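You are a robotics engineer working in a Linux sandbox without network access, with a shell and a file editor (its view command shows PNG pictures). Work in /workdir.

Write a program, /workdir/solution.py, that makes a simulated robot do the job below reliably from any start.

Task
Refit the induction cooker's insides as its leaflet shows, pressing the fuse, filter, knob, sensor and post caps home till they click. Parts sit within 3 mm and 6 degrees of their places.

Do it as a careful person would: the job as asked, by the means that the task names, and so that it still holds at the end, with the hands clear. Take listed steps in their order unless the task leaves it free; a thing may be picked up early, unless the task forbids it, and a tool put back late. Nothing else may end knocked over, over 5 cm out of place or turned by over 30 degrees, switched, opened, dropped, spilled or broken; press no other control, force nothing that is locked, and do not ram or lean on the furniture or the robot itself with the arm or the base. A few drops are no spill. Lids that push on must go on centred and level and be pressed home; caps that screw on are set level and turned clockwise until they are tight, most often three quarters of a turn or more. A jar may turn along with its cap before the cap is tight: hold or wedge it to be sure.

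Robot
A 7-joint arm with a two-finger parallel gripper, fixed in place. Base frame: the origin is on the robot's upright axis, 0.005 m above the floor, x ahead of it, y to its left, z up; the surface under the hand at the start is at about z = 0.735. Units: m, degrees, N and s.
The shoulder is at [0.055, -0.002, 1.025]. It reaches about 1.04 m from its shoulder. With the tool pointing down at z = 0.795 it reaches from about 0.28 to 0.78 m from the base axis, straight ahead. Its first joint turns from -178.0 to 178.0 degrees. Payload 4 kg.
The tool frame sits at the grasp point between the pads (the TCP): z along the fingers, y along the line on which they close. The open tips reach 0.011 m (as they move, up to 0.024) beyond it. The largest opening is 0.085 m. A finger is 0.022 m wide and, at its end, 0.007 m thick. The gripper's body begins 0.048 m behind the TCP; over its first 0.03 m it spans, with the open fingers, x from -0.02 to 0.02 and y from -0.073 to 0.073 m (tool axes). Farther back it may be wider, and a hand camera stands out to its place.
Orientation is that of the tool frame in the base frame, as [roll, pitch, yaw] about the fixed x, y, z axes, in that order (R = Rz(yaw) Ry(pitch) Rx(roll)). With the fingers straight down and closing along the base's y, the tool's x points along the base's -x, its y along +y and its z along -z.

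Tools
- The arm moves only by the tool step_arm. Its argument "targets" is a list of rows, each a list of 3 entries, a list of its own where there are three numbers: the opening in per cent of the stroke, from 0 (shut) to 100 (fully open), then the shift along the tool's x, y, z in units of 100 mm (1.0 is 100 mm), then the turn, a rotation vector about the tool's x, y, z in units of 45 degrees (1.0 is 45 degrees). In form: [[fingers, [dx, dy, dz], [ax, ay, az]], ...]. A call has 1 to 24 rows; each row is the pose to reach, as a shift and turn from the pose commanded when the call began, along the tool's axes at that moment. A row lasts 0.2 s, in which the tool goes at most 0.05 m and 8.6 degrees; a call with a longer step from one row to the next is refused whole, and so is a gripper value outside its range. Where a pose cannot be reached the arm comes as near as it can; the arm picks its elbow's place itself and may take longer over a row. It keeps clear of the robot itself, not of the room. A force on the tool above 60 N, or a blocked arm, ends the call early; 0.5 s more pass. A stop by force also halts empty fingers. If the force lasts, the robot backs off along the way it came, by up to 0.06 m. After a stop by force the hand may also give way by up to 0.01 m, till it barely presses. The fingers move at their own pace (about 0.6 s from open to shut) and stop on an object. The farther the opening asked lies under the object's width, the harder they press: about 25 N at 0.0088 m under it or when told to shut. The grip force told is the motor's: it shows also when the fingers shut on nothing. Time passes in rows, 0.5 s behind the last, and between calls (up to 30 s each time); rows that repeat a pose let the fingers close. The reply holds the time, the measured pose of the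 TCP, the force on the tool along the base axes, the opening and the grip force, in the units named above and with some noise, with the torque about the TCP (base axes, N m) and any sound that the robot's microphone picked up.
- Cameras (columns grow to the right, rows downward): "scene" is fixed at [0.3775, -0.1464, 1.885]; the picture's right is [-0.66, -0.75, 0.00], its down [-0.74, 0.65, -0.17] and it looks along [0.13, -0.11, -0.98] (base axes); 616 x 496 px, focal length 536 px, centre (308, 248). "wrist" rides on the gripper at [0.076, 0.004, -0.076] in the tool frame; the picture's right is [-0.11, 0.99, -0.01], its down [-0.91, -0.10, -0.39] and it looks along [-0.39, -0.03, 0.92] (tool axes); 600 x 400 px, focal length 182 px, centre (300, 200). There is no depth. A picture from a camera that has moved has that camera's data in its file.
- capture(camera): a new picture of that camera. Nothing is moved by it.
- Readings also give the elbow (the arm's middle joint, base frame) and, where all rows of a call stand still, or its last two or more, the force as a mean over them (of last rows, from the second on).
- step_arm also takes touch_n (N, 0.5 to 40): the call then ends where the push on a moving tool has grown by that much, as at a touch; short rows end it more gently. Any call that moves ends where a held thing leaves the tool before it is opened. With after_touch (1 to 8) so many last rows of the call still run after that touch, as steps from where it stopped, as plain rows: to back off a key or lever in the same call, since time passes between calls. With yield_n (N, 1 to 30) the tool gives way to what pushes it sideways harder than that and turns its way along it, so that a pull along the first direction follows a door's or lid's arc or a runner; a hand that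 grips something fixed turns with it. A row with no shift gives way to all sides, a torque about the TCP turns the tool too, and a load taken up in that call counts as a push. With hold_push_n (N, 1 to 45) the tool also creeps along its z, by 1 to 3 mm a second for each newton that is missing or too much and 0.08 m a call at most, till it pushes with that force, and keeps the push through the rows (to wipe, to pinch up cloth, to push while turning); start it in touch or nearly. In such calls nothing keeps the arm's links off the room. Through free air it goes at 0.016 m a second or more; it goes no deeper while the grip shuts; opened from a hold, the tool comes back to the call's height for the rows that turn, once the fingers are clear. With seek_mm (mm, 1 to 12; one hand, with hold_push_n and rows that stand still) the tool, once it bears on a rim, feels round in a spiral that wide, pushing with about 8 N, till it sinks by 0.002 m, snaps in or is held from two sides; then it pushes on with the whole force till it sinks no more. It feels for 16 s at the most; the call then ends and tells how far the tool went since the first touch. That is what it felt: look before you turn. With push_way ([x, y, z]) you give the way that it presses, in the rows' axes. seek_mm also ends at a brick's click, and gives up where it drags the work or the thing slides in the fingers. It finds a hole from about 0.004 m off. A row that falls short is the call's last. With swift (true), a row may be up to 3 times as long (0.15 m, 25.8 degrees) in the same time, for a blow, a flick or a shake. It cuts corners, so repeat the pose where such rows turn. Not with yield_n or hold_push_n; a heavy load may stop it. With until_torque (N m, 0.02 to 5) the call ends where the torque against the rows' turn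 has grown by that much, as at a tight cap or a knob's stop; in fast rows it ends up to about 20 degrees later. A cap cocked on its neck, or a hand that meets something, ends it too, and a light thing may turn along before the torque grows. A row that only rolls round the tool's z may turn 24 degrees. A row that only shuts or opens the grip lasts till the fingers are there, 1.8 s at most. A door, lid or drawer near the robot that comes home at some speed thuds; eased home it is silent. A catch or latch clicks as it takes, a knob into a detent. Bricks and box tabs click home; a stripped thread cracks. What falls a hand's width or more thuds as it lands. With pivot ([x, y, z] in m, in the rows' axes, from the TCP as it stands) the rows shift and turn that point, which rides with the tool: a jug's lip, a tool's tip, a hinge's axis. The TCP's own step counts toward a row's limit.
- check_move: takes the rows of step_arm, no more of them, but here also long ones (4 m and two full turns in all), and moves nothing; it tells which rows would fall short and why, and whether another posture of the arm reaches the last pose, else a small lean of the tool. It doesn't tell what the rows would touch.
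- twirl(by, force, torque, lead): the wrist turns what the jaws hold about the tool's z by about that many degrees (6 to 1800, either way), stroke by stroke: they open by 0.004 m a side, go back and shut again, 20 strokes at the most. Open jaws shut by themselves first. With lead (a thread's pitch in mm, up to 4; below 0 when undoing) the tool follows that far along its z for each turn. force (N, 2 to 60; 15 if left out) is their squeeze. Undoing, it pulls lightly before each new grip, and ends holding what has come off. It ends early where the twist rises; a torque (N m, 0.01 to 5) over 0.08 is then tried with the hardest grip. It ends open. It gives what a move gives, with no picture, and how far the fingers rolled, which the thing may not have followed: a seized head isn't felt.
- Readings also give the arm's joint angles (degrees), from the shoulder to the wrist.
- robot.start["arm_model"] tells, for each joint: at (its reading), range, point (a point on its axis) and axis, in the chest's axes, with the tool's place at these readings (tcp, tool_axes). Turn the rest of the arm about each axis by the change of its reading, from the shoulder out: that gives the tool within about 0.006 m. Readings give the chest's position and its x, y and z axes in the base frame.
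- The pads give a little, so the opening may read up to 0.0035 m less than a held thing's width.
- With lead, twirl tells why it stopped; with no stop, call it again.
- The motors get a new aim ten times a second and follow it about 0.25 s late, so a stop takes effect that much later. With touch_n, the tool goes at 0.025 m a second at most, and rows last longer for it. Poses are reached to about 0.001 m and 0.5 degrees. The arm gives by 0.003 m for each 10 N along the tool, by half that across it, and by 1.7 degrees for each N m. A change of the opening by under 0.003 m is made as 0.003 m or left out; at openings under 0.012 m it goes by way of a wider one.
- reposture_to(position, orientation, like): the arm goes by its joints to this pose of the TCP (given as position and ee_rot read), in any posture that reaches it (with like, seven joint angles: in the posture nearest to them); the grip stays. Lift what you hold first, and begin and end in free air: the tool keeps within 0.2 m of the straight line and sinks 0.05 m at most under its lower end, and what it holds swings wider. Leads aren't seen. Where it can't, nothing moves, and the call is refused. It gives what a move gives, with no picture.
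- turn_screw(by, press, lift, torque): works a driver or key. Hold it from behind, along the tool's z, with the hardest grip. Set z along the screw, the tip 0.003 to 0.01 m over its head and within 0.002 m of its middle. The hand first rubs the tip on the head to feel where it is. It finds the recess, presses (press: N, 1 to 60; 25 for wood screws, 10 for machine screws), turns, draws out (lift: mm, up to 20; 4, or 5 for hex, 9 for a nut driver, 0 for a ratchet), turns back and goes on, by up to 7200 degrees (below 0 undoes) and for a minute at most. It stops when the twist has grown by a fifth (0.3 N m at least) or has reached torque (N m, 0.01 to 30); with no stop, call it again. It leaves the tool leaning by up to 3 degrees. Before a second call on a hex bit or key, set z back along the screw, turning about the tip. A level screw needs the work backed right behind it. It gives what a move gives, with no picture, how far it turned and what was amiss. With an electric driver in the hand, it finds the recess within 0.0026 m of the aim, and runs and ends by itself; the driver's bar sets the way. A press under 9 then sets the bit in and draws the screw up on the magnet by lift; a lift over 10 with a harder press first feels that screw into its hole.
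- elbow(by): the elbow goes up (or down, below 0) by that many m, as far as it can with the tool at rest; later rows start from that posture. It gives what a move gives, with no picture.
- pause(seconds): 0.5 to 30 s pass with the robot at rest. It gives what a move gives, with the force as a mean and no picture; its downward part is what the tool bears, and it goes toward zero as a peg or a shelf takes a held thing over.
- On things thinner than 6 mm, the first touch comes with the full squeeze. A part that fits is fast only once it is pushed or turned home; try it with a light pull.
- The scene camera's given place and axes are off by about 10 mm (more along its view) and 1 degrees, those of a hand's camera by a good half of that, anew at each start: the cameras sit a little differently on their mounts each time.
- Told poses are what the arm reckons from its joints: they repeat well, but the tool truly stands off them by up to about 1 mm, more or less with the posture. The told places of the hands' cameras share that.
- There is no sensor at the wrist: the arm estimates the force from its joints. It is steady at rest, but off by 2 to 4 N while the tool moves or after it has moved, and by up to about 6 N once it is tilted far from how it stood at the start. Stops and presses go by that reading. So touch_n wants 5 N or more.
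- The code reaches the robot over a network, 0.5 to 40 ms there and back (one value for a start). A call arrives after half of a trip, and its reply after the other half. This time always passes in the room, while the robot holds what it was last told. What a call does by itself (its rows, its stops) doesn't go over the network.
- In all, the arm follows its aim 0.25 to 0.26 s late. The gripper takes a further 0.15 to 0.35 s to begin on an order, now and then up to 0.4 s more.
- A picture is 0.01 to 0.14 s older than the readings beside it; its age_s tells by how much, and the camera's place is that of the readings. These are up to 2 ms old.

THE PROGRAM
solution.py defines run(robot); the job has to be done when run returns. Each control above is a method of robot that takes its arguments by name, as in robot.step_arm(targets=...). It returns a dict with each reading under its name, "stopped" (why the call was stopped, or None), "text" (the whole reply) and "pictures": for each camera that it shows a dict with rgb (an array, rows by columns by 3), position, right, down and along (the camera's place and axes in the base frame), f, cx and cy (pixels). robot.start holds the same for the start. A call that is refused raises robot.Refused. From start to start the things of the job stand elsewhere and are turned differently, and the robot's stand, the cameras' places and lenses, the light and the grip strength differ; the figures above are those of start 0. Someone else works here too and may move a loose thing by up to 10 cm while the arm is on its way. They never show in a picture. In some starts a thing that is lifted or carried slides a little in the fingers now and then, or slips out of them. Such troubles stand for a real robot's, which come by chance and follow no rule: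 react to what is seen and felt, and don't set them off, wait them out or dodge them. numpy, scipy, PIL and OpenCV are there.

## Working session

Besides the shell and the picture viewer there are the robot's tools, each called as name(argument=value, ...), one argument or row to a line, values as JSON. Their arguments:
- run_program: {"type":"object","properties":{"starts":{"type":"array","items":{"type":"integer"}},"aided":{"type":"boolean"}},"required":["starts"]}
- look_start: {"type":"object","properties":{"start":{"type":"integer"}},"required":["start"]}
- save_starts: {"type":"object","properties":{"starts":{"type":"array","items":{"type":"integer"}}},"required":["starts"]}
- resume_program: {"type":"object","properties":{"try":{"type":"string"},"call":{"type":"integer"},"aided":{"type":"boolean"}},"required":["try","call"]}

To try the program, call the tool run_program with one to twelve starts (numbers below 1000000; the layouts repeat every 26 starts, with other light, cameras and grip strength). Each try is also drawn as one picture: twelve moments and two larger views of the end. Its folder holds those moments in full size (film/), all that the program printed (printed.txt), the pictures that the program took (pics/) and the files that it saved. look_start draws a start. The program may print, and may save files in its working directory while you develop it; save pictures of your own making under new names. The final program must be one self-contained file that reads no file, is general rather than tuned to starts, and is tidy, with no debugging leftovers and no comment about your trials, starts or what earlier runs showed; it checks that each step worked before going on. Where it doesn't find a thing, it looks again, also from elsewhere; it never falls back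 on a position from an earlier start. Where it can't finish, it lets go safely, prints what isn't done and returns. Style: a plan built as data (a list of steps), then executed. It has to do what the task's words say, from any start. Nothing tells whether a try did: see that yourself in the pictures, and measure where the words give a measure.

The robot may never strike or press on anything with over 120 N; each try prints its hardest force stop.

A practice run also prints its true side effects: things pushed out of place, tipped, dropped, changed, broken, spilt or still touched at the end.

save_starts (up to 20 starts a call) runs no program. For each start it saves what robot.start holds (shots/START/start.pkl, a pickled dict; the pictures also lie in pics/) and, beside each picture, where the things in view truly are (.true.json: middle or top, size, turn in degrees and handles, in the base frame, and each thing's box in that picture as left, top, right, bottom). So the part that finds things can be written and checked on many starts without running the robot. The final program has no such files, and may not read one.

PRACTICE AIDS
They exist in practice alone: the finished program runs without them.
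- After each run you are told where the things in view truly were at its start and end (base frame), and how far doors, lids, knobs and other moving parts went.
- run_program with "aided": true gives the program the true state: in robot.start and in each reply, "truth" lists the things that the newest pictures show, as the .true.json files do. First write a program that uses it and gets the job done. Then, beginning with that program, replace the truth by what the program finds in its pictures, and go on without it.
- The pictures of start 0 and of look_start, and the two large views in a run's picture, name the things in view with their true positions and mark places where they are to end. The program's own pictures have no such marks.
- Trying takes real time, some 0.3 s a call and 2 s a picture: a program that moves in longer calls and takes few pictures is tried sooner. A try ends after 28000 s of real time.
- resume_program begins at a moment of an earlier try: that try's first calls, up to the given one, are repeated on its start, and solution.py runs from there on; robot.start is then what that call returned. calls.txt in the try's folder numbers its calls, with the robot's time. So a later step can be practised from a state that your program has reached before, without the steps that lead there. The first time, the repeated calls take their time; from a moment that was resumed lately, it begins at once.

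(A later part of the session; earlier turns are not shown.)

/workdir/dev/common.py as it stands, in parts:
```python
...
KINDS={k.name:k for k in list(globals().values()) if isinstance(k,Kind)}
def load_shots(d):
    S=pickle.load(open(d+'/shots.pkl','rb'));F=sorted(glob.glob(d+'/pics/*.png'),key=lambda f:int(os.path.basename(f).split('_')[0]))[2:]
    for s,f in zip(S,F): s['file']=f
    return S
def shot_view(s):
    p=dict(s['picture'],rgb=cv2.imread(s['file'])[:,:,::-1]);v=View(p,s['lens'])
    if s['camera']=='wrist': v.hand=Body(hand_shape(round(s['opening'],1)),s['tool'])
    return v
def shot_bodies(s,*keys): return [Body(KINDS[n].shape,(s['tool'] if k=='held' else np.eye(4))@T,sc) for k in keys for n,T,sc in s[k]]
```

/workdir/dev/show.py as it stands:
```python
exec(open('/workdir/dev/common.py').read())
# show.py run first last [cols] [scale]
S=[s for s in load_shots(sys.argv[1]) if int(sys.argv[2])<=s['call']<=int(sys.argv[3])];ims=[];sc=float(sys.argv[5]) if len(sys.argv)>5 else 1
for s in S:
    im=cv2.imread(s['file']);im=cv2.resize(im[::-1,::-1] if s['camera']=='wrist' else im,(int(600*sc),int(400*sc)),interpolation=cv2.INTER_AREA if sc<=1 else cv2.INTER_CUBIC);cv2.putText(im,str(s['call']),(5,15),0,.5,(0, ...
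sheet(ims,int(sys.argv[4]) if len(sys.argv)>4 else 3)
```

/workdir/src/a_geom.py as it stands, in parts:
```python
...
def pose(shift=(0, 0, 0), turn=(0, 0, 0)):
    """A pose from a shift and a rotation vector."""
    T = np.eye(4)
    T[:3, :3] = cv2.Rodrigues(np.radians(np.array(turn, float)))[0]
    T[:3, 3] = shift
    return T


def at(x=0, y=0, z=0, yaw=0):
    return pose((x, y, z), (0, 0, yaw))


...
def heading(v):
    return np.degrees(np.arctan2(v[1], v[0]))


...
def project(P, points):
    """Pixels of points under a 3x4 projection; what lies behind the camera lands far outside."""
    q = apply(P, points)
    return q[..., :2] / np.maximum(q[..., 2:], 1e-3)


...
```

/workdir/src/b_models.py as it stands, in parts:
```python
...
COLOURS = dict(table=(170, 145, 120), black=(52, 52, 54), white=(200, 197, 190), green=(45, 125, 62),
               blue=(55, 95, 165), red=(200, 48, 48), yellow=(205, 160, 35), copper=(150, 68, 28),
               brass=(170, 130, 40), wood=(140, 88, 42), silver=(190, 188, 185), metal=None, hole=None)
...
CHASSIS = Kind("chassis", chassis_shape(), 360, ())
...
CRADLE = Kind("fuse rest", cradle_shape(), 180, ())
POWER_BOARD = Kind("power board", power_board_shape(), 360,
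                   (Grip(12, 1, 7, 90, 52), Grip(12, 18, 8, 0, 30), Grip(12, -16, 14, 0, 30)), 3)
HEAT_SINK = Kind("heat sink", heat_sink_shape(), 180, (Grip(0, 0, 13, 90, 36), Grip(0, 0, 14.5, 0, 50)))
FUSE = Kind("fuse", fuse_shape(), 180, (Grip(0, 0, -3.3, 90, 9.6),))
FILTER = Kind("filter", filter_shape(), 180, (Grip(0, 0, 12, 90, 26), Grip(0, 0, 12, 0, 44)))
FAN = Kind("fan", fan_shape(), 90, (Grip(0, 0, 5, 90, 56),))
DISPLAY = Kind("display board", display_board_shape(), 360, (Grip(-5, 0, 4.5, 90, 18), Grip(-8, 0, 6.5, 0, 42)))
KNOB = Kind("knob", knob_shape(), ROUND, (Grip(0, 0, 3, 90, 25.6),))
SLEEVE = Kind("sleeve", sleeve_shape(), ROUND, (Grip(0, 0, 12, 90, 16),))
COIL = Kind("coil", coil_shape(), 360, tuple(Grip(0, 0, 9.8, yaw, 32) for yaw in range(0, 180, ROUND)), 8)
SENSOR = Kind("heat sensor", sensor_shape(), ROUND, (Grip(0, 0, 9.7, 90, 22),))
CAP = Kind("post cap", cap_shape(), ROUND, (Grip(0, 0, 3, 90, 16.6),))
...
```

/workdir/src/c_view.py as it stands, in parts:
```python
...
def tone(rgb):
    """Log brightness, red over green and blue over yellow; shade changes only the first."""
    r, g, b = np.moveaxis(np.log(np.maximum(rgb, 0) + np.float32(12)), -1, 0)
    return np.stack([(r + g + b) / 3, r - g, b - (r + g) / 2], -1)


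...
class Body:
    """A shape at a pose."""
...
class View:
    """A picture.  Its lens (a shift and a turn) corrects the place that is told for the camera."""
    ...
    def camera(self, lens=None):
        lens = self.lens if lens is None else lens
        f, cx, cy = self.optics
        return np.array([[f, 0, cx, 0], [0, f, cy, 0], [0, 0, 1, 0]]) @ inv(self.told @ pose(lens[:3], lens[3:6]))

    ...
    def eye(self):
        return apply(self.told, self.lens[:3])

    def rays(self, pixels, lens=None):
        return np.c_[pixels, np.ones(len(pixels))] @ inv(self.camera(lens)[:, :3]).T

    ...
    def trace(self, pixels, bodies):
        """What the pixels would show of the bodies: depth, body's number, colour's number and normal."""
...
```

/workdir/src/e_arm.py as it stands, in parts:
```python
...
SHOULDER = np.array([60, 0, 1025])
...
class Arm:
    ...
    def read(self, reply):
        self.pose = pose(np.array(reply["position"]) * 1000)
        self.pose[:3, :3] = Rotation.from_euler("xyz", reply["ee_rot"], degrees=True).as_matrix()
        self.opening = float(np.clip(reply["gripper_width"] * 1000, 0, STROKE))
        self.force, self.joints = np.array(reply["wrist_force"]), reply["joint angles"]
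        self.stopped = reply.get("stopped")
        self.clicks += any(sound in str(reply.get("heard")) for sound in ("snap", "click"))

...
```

```bash
cd /workdir && python - <<'E'
exec(open('/workdir/dev/common.py').read())
for s in load_shots('runs/010_start0'):
    print(s['call'],s['camera'],s['tool'][:3,3],[(o['centre'],o['yaw']) for o in s['truth'] if 'chassis' in o['name']])
for d,a,b,n in(('007_start7',340,358,'chassis'),('010_start4',200,222,'display'),('010_start6',125,146,'filter'),('010_start12',400,420,'coil')):
  for s in load_shots('runs/'+d):
    if a<=s['call']<=b: print(d,s['call'],s['camera'],s['tool'][:3,3],s['opening'],[(o['centre'],o['yaw'],o['tilt']) for o in s['truth'] if n in o['name']])
E
for k in 4:195:211 12:395:411 3:410:431 6:275:286; do IFS=: read s a b <<<$k; echo; awk -F'[][ ]' -v a=$a -v b=$b '$2>=a&&$2<=b' runs/010_start$s/log.txt | grep -v -E "refit|cooker|above|truly|at grip|in hand"| cut -c1-140; done;  python dev/show.py runs/010_start12 400 420 3 0.8
```

```text
3 scene [ -53.  -308.6 1080.1] [([0.476, -0.34, 0.768], -131.0)]
7 wrist [ 541.7 -363.5  925. ] [([0.476, -0.34, 0.768], -131.0)]
10 wrist [ 467.1 -338.6  864.6] [([0.523, -0.386, 0.768], -130.0)]
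13 wrist [ 495.2 -283.5  865.3] [([0.523, -0.386, 0.768], -130.0)]
16 wrist [ 391.4 -270.6  874.3] [([0.523, -0.386, 0.768], -130.0)]
19 wrist [ 423.9 -370.5  865.8] [([0.523, -0.386, 0.768], -130.0)]
22 wrist [ 472.7 -330.7  864.8] [([0.523, -0.386, 0.768], -130.0)]
26 wrist [ 750.6 -268.1  824.4] [([0.523, -0.386, 0.768], -130.0)]
30 scene [ -52.1 -310.1 1081.1] [([0.523, -0.386, 0.768], -130.0)]
34 wrist [ 750.8 -267.9  833. ] [([0.523, -0.386, 0.768], -130.0)]
37 scene [ -52.8 -309.3 1079.8] [([0.523, -0.386, 0.768], -130.0)]
41 wrist [ 751.4 -266.4  832. ] [([0.523, -0.386, 0.768], -130.0)]
44 scene [ -51.8 -310.5 1080. ] [([0.523, -0.386, 0.768], -130.0)]
007_start7 341 wrist [ 303.1 -362.9  825.3] 26.5 [([0.351, -0.427, 0.774], -143.0, 0)]
007_start7 345 wrist [ 287.9 -809.3  846.2] 62.4 [([0.351, -0.427, 0.774], -143.0, 0)]
007_start7 348 wrist [ 290.3 -810.8  806.2] 42.5 [([0.351, -0.427, 0.774], -143.0, 0)]
007_start7 352 wrist [ 289.7 -810.   779.9] 31.6 [([0.351, -0.427, 0.774], -143.0, 0)]
007_start7 357 wrist [ 356.6 -429.3  857.7] 31.6 [([0.366, -0.355, 0.774], -142.0, 0)]
010_start4 201 wrist [556.3 -64.9 830. ] 75.5 [([0.55, -0.07, 0.742], -143.0, 0)]
010_start4 204 wrist [556.2 -63.7 788.1] 55.7 [([0.505, -0.126, 0.742], -143.0, 0)]
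010_start4 207 wrist [555.4 -63.9 762.4] 55.7 [([0.505, -0.126, 0.742], -143.0, 0)]
010_start4 210 wrist [555.4 -63.9 762.5] 0.0 [([0.505, -0.126, 0.742], -143.0, 0)]
010_start4 212 wrist [555.4 -63.9 762.5] 0.0 [([0.505, -0.126, 0.742], -143.0, 0)]
010_start4 216 wrist [555.1 -63.7 791.9] 9.9 [([0.505, -0.126, 0.742], -143.0, 0)]
010_start4 220 scene [ -52.7 -309.9 1080. ] 9.9 [([0.505, -0.126, 0.742], -143.0, 0)]
010_start6 126 wrist [ 646.1 -123.7  832.4] 56.800000000000004 [([0.646, -0.124, 0.744], -146.0, 0)]
010_start6 129 wrist [ 645.8 -122.8  792.8] 36.8 [([0.612, -0.203, 0.744], -144.0, 0)]
010_start6 132 wrist [ 646.5 -122.7  767.4] 36.8 [([0.612, -0.203, 0.744], -144.0, 0)]
010_start6 135 wrist [ 646.5 -122.7  767.4] 0.0 [([0.612, -0.203, 0.744], -144.0, 0)]
010_start6 137 wrist [ 646.5 -122.7  767.4] 0.0 [([0.612, -0.203, 0.744], -144.0, 0)]
010_start6 141 wrist [ 646.8 -123.   797. ] 9.9 [([0.612, -0.203, 0.744], -144.0, 0)]
010_start6 145 scene [ -52.7 -310.8 1080. ] 9.9 [([0.612, -0.203, 0.744], -144.0, 0)]
010_start12 401 wrist [  68.6 -651.5  791.1] 33.6 [([0.445, -0.414, 0.805], -125.0, 0)]
010_start12 404 wrist [  69.  -649.8  765.2] 33.6 [([0.445, -0.414, 0.805], -125.0, 0)]
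010_start12 407 wrist [  68.9 -650.   765.4] 22.8 [([0.445, -0.414, 0.805], -125.0, 0)]
010_start12 412 wrist [ 301.6 -563.1  847.7] 0.0 []
010_start12 416 wrist [ 301.6 -563.3  877.7] 10.0 []
010_start12 418 scene [ -53.7 -310.4 1080.3] 10.0 []

[197 7] ===== display board
[197 7] hold 23.983 12 45.350 [ -7.43 501.11 761.94 -45.57  -0.     0.  ]
[208 7] width 0.000 45.350
[210 7] held [ 0.94 -0.08  0.21] [-0.2  -2.09  0.35] 0.140 0.000
[210 7] TROUBLE dropped

[395 16] ===== heat sensor
[395 18] hold 27.621 0 23.385 [-89.38 651.04 764.63   5.38  -0.    -0.  ]
[405 18] width 22.800 23.385
[407 18] held [-3.18 -0.28  4.98] [-0.03  1.28  0.  ] 0.221 22.800
[408 18] lift 7.300 26.296 650.169 [ 0.9 -0.7  0.3]
[410 18]    >> step_arm {} stopped in row 9: the held thing left the tool; the commanded pose is now the measured one {}
[410 18] TROUBLE the arm was stopped on its way: stopped in row 9: the held thing left the tool; the commanded pose is now the measured one

[410 21] held [-0.47 -0.11  0.9 ] [-0.02  1.19 -0.  ] 0.591 20.400
[413 21] held [ 0.51 -0.06 -0.67] [-0.02  0.44  0.  ] 0.595 20.400
[416 21]    >> step_arm {'touch_n': 8} stopped in row 13:  {'heard': 'snap'}
[417 21] down [ 0.11 -0.11  0.44] [-0.2 -0.7 -0.3] None
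[419 21] held [ 0.84  0.1  -1.13] [-0.   -0.31 -0.  ] 0.568 20.400
[420 21] pressed 15 [ 0.41 -0.11  0.14] [-3.8  2.2 15. ] None
[421 21] pressed 25 [ 0.41 -0.21  0.04] [-6.1  5.4 24.7] None
[422 21] pressed 35 [ 1.01 -0.61 -1.76] [-5.9  8.4 34.9] None
[423 21] pressed 44 [ 1.01 -0.61 -1.76] [-7.8 11.1 44.6] None
[424 21] relaxed [ 1.01 -0.71 -1.76] [-3.5  5.  23.8] None
[426 22] held [-0.52 -0.1  -2.41] [-0.02 -0.77 -0.  ] 0.547 20.400
[427 22]    >> step_arm {} None {'heard': 'pop'}
[430 22] ===== post cap
[430 24] hold 20.231 0 15.944 [-72.13 482.27 771.86  -4.87  -0.     0.  ]

[275 9] held [-0.23 -0.06  0.48] [ 0.    0.61 -0.  ] 0.681 26.900
[276 9] pressed 15 [ 0.57 -0.45  0.72] [-0.2  2.2 15.3] None
[277 9] pressed 25 [ 0.57 -0.55  0.62] [-1.5  4.2 24.3] None
[278 9] pressed 35 [ 0.57 -0.55 -9.58] [-1.7  5.4 27. ] None
[279 9]    >> step_arm {'hold_push_n': 44} None {'heard': 'snap'}
[279 9] pressed 44 [  0.27  -0.45 -10.68] [-4.   8.7 45.7] None
[280 9] relaxed [  0.27  -0.45 -10.68] [ 0.2  3.2 17.1] None
[282 9] held [-0.19 -0.02 -1.29] [-0.03  0.76 -0.  ] 0.270 26.400
[283 9]    >> step_arm {} None {'heard': 'pop'}
[286 9] ===== sleeve
[286 10] hold 13.495 0 16.576 [-78.79 462.83 767.63  -4.21  -0.     0.  ]
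```

View /workdir/v/a.png

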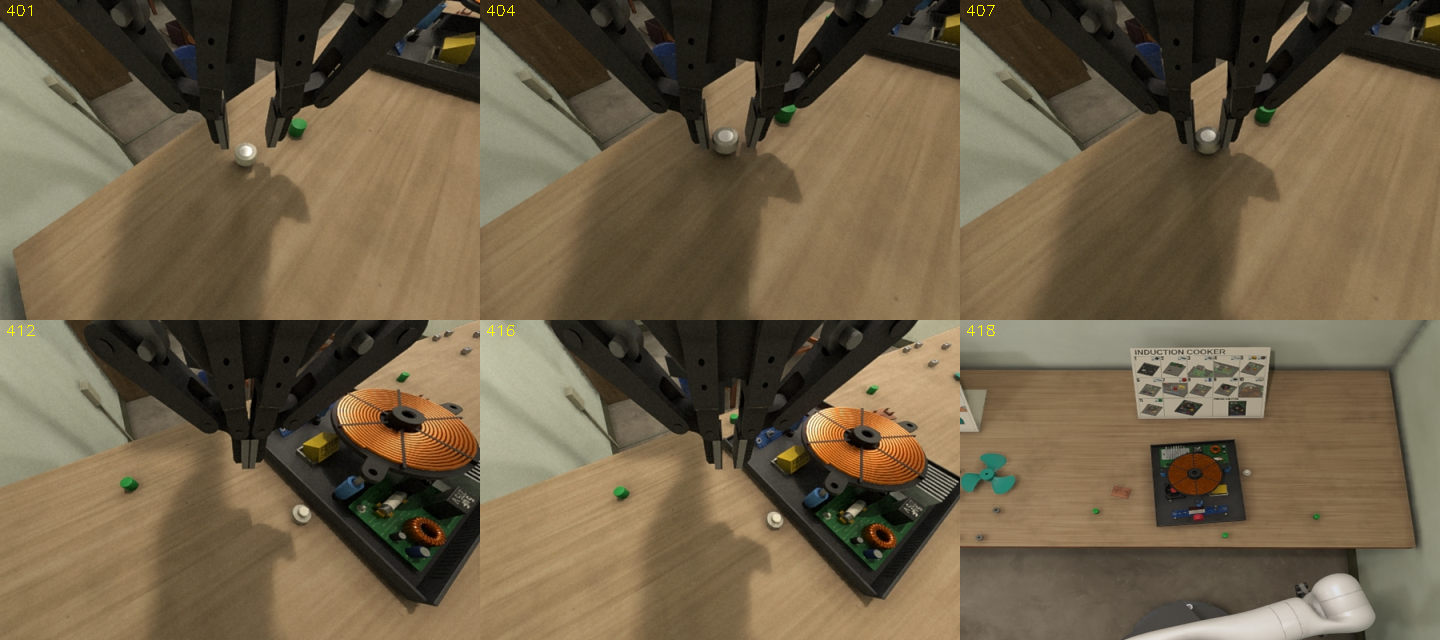

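```bash
cd /workdir && cat >> dev/common.py <<'E'
TRUE = {'cooker chassis': CHASSIS, 'power board': POWER_BOARD, 'heat sink': HEAT_SINK, 'cooling fan': FAN, 'display board': DISPLAY, 'induction coil': COIL, 'blue sleeve': SLEEVE, 'ceramic fuse': FUSE, 'mains filter': FILTER, 'red dial knob': KNOB, 'heat sensor': SENSOR, 'green post cap': CAP}
NAMES={id(k.shape):k.name for k in KINDS.values()}
def true_bodies(T):
    c=[o for o in T if 'chassis' in o['name']][0];S=(c['size'][0]+c['size'][1])/.52;Z=c['foot_top_z'][0]*1000
    B=[Body(TRUE[o['name']].shape,at(o['centre'][0]*1000,o['centre'][1]*1000,Z+13.2*S*('fuse' in o['name']),o['yaw'])@at(y=12*S*('coil' in o['name'])),S) for o in T if o['name'] in TRUE]
    return B+[Body(CRADLE.shape,x.pose@at(z=-13.2*S),S) for x in B if x.shape is FUSE.shape],S,Z
def start_shot(k):
    from scipy.optimize import least_squares
    st=pickle.load(open(f'/workdir/shots/{k}/start.pkl','rb'));T=json.load(open(f'/workdir/shots/{k}/pics/000_scene.true.json'))['things']
    v=View(st['pictures']['scene'],np.zeros(6));t=[o for o in T if max(o['size'])<.1]
    lens=least_squares(lambda x:np.r_[(project(v.camera(x),np.array([o['centre'] for o in t])*1000)-[(np.add(o['box'][:2],o['box'][2:])-1)/2 for o in t]).ravel(),x/[10,10,15,1,1,1]*.5],np.zeros(6),loss='soft_l1').x
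    return st,T,lens
E
cat > dev/tones.py <<'E'
exec(open('/workdir/dev/common.py').read())
from collections import defaultdict
D=defaultdict(list)
def add(v,B,Z,tag):
    H,W=v.rgb.shape[:2];px=np.mgrid[:H,:W][::-1].reshape(2,-1).T.astype(float);t=tone(v.rgb).reshape(-1,3)
    d,o,c,n=v.trace(px,B+([v.hand] if v.hand else []));r=v.rays(px);p=v.eye+r*((Z-v.eye[2])/r[:,2:])-SHOULDER
    R=norm(p[:,:2],axis=1);A=heading(p.T);m=(o<0)&(R>520)&(R<800)&(A>-75)&(A<-15)&(r[:,2]<0)
    if m.sum()<500: return
    tab=np.median(t[m],0);D[tag,'table'].append(np.r_[tab,tab])
    lab=((o+1)*40+c*2+(n[:,2]>.7)).reshape(H,W).astype(np.float32);core=(cv2.erode(lab,np.ones((3,3)))==cv2.dilate(lab,np.ones((3,3)))).ravel()
    for k,b in enumerate(B):
        for cc in np.unique(c[o==k]):
          for up in(0,1):
            m=(o==k)&(c==cc)&((n[:,2]>.7)==up)&(core|(b.shape is HEAT_SINK.shape))
            if m.sum()>max(3,.04*(o==k).sum()) and (up or tag=='w'): x=np.median(t[m],0);D[tag,NAMES[id(b.shape)]+' '+list(COLOURS)[cc]+' side'*(1-up)].append(np.r_[x,x-tab])
for k in range(32):
    st,T,lens=start_shot(k);B,S,Z=true_bodies(T);add(View(st['pictures']['scene'],lens),B,Z,'s')
for d in('007_start7','010_start2','010_start3','010_start6'):
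    for s in load_shots('runs/'+d)[8:60:6]:
        if s['camera']=='wrist': add(shot_view(s),shot_bodies(s,'cooker','loose','fixtures','held'),s['table'],'w')
def rgb(t): l,a,b=t;m=l-b/3;return np.round(np.exp([m+a/2,m-a/2,m+b])-12).astype(int)
for k in sorted(D,key=lambda k:k[::-1]):
    x=np.array(D[k])
    if len(x)>7: print(*k,len(x),rgb(np.median(x,0)[:3]),x.std(0)[:3],'rel',np.median(x,0)[3:],x.std(0)[3:])
E
export OMP_NUM_THREADS=1; python dev/tones.py
```

```text
Traceback (most recent call last):
  File "/workdir/dev/tones.py", line 17, in <module>
    st,T,lens=start_shot(k);B,S,Z=true_bodies(T);add(View(st['pictures']['scene'],lens),B,Z,'s')
              ~~~~~~~~~~^^^
  File "<string>", line 38, in start_shot
  File "<string>", line 38, in <lambda>
KeyError: 'box'
```

```bash
cd /workdir && sed -i "s/t=\[o for o in T if max(o\['size'\])<.1\]/t=[o for o in T if max(o['size'])<.1 and 'box' in o]/" dev/common.py; export OMP_NUM_THREADS=1; python dev/tones.py; for s in 3 6; do sed -n '/===== heat sensor/,$p' runs/010_start$s/log.txt | grep -E "=====|down|pressed|heard" | cut -c1-90; done | tail -42
```

```text
s chassis black 32 [70 67 62] [0.12 0.06 0.08] rel [-0.56 -0.09  0.24] [0.14 0.05 0.07]
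w chassis black 24 [68 64 57] [0.19 0.05 0.07] rel [-0.58 -0.08  0.23] [0.16 0.01 0.05]
w chassis black side 25 [29 27 22] [0.24 0.06 0.08] rel [-1.14 -0.06  0.18] [0.25 0.02 0.07]
s coil black 29 [41 38 33] [0.28 0.06 0.08] rel [-1.02 -0.06  0.19] [0.26 0.04 0.07]
s coil copper 32 [95 41 14] [0.27 0.16 0.31] rel [-0.96  0.53 -0.7 ] [0.24 0.12 0.31]
s display board black 32 [71 43 37] [0.34 0.13 0.13] rel [-0.8   0.31 -0.02] [0.34 0.14 0.12]
w display board black 10 [60 37 33] [0.3  0.11 0.1 ] rel [-0.88  0.23  0.01] [0.32 0.1  0.08]
s display board blue 32 [ 57  72 107] [0.32 0.11 0.17] rel [-0.41 -0.31  0.76] [0.31 0.09 0.17]
w display board blue 21 [ 71  85 111] [0.43 0.11 0.18] rel [-0.28 -0.28  0.61] [0.43 0.1  0.15]
w display board metal side 12 [80 75 64] [0.37 0.05 0.09] rel [-0.39 -0.05  0.15] [0.32 0.03 0.11]
w fan black 8 [47 43 37] [0.32 0.06 0.07] rel [-1.03 -0.07  0.21] [0.32 0.01 0.04]
w fan black side 14 [25 23 17] [0.24 0.05 0.08] rel [-1.38 -0.01  0.09] [0.23 0.03 0.07]
s fan hole 32 [27 24 21] [0.3  0.07 0.09] rel [-1.35 -0.03  0.2 ] [0.33 0.04 0.08]
w fan hole 12 [9 8 7] [0.24 0.06 0.07] rel [-1.91 -0.06  0.24] [0.21 0.03 0.05]
s filter yellow 32 [199 166  38] [0.23 0.06 0.39] rel [-0.11  0.07 -1.01] [0.19 0.07 0.43]
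w filter yellow 12 [134 111  27] [0.47 0.07 0.47] rel [-0.32  0.08 -0.89] [0.4  0.06 0.49]
w filter yellow side 14 [98 78 17] [0.24 0.06 0.29] rel [-0.74  0.11 -0.86] [0.21 0.04 0.31]
s fuse metal 8 [149 144 119] [0.24 0.06 0.11] rel [ 0.08 -0.1   0.23] [0.29 0.03 0.07]
w fuse metal 11 [117 110  95] [0.19 0.06 0.07] rel [-0.08 -0.09  0.19] [0.2  0.01 0.07]
s fuse rest wood 32 [126  88  54] [0.28 0.11 0.2 ] rel [-0.32  0.19 -0.31] [0.27 0.1  0.21]
w fuse rest wood 18 [148 104  69] [0.24 0.05 0.14] rel [-0.23  0.19 -0.19] [0.25 0.03 0.17]
w fuse rest wood side 9 [71 46 20] [0.12 0.07 0.21] rel [-0.79  0.23 -0.52] [0.17 0.06 0.25]
s fuse white 18 [224 216 193] [0.17 0.04 0.07] rel [ 0.44 -0.08  0.19] [0.2  0.04 0.08]
w fuse white 11 [179 165 138] [0.71 0.06 0.08] rel [ 0.32 -0.07  0.13] [0.79 0.02 0.07]
s heat sensor metal 31 [166 162 145] [0.2  0.06 0.09] rel [ 0.2  -0.1   0.19] [0.22 0.05 0.08]
w heat sensor white side 8 [145 131 105] [0.42 0.05 0.08] rel [-0.07 -0.03  0.11] [0.38 0.02 0.05]
s heat sink silver 32 [153 149 138] [0.25 0.05 0.08] rel [ 0.16 -0.09  0.21] [0.25 0.05 0.08]
w heat sink silver 16 [140 134 118] [0.24 0.05 0.07] rel [ 0.17 -0.09  0.21] [0.24 0.01 0.07]
w heat sink silver side 16 [74 70 57] [0.22 0.06 0.09] rel [-0.49 -0.09  0.16] [0.26 0.03 0.09]
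s knob red 32 [175  53  46] [0.19 0.23 0.3 ] rel [-0.41  0.89 -0.25] [0.23 0.24 0.3 ]
w knob red 9 [173  58  54] [0.37 0.16 0.17] rel [-0.41  0.87 -0.29] [0.36 0.13 0.15]
w knob red side 9 [83 21 13] [0.18 0.15 0.17] rel [-1.04  0.93 -0.54] [0.13 0.13 0.16]
s post cap green 96 [ 57 137  69] [0.18 0.17 0.14] rel [-0.37 -0.9   0.1 ] [0.17 0.18 0.11]
w post cap green 14 [ 62 155  81] [0.37 0.26 0.12] rel [-0.28 -0.9   0.16] [0.43 0.26 0.17]
w post cap green side 19 [33 79 38] [0.17 0.16 0.13] rel [-0.84 -0.79  0.09] [0.15 0.17 0.19]
s power board black 17 [79 77 68] [0.41 0.05 0.08] rel [-0.47 -0.09  0.21] [0.39 0.05 0.07]
w power board black 15 [54 51 44] [0.35 0.05 0.08] rel [-0.77 -0.08  0.19] [0.36 0.01 0.05]
w power board copper 9 [95 50 21] [0.19 0.07 0.15] rel [-0.75  0.43 -0.59] [0.17 0.06 0.13]
s power board green 32 [52 91 53] [0.18 0.15 0.11] rel [-0.57 -0.6   0.08] [0.17 0.14 0.11]
w power board green 19 [53 83 50] [0.3  0.13 0.06] rel [-0.55 -0.49  0.06] [0.21 0.11 0.09]
w sleeve blue side 19 [45 62 76] [0.16 0.08 0.1 ] rel [-0.53 -0.34  0.63] [0.19 0.07 0.06]
s table 32 [148 132  98] [0.15 0.08 0.1 ] rel [ 4.92  0.11 -0.32] [0.15 0.08 0.1 ]
w table 28 [142 123  99] [0.14 0.06 0.06] rel [ 4.89  0.13 -0.26] [0.14 0.06 0.06]
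[430 22] ===== post cap
[456 24] down [ 0.65 -0.28  1.7 ] [-0.9  0.   1.8] None
[459 24] pressed 15 [ 0.65 -0.28  1.6 ] [-3.9  3.9 15.7] None
[460 24] pressed 25 [ 1.15  0.02 -1.6 ] [-6.2  4.4 22.6] None
[461 24] pressed 35 [ 1.25  0.22 -3.3 ] [-8.9  7.9 35.4] None
[462 24] pressed 44 [ 1.25  0.12 -3.4 ] [-11.5  10.2  44.3] None
[469 25] ===== post cap
[495 27] down [-0.06  0.14  2.05] [ 0.1 -1.4  0.4] None
[498 27] pressed 15 [ 0.14 -0.36  1.95] [-2.1  1.5 14. ] None
[499 27] pressed 25 [ 0.04 -0.46 -1.05] [-4.4  3.9 23.7] None
[500 27] pressed 35 [-0.16 -0.56 -3.45] [-6.3  7.4 35.2] None
[501 27] pressed 44 [-0.26 -0.66 -3.55] [-7.8 10.4 44.5] None
[508 28] ===== post cap
[534 30] down [0.04 0.01 1.27] [-1.  -0.5  1.7] None
[537 30] pressed 15 [ 0.34 -0.09  1.17] [-3.7  1.2 14.6] None
[538 30] pressed 25 [ 0.84 -1.09 -2.33] [-3.   3.1 22. ] None
[539 30] pressed 35 [ 0.94 -1.19 -3.73] [-5.3  4.5 34.5] None
[540 30] pressed 44 [ 1.04 -1.19 -3.93] [-7.1  6.9 44.2] None
[413 16] ===== heat sensor
[437 20] down [-0.19 -0.23  1.6 ] [ 1.2 -0.4  0. ] None
[440 20] pressed 15 [ 1.11 -1.33  1.3 ] [-1.   2.4 14.2] None
[441 20] pressed 25 [ 1.21 -1.43  1.2 ] [-2.6  4.5 25.2] None
[442 20]    >> step_arm {'hold_push_n': 35} None {'heard': 'snap'}
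[442 20] pressed 35 [ 0.71 -1.13  0.1 ] [-6.8  8.4 35.4] None
[449 20] ===== post cap
[475 22] down [0.16 0.63 1.76] [1.5 0.4 1. ] None
[478 22] pressed 15 [0.96 0.13 1.66] [-1.8  3.  16.1] None
[479 22] pressed 25 [1.06 0.23 1.56] [-4.9  5.2 25.4] None
[480 22]    >> step_arm {'hold_push_n': 35} None {'heard': 'snap'}
[480 22] pressed 35 [ 1.56  0.63 -3.34] [-8.2  8.8 34.3] None
[487 22] ===== post cap
[513 25] down [ 0.17 -0.29  0.35] [0.7 1.2 7. ] None
[516 25] pressed 15 [ 0.17 -0.29  0.25] [-1.   3.9 15. ] None
[517 25] pressed 25 [ 0.17 -0.29  0.15] [-3.   7.  24.7] None
[518 25] pressed 35 [ 0.17 -1.09 -4.05] [-6.   9.1 35.2] None
[519 25] pressed 44 [ 0.17 -1.19 -4.15] [-7.7 11.7 43.2] None
[526 25] ===== post cap
[552 27] down [-0.02 -0.21  1.26] [0.7 0.  0.9] None
[555 27] pressed 15 [-0.02 -0.31  1.16] [-2.1  2.9 14.7] None
[556 27] pressed 25 [ 0.08 -0.31  0.96] [-4.2  5.1 24.6] None
[557 27] pressed 35 [ 0.88 -1.11 -4.24] [-4.2  4.3 33.6] None
[558 27] pressed 44 [ 0.88 -1.21 -4.34] [-6.4  6.7 43.8] None
```

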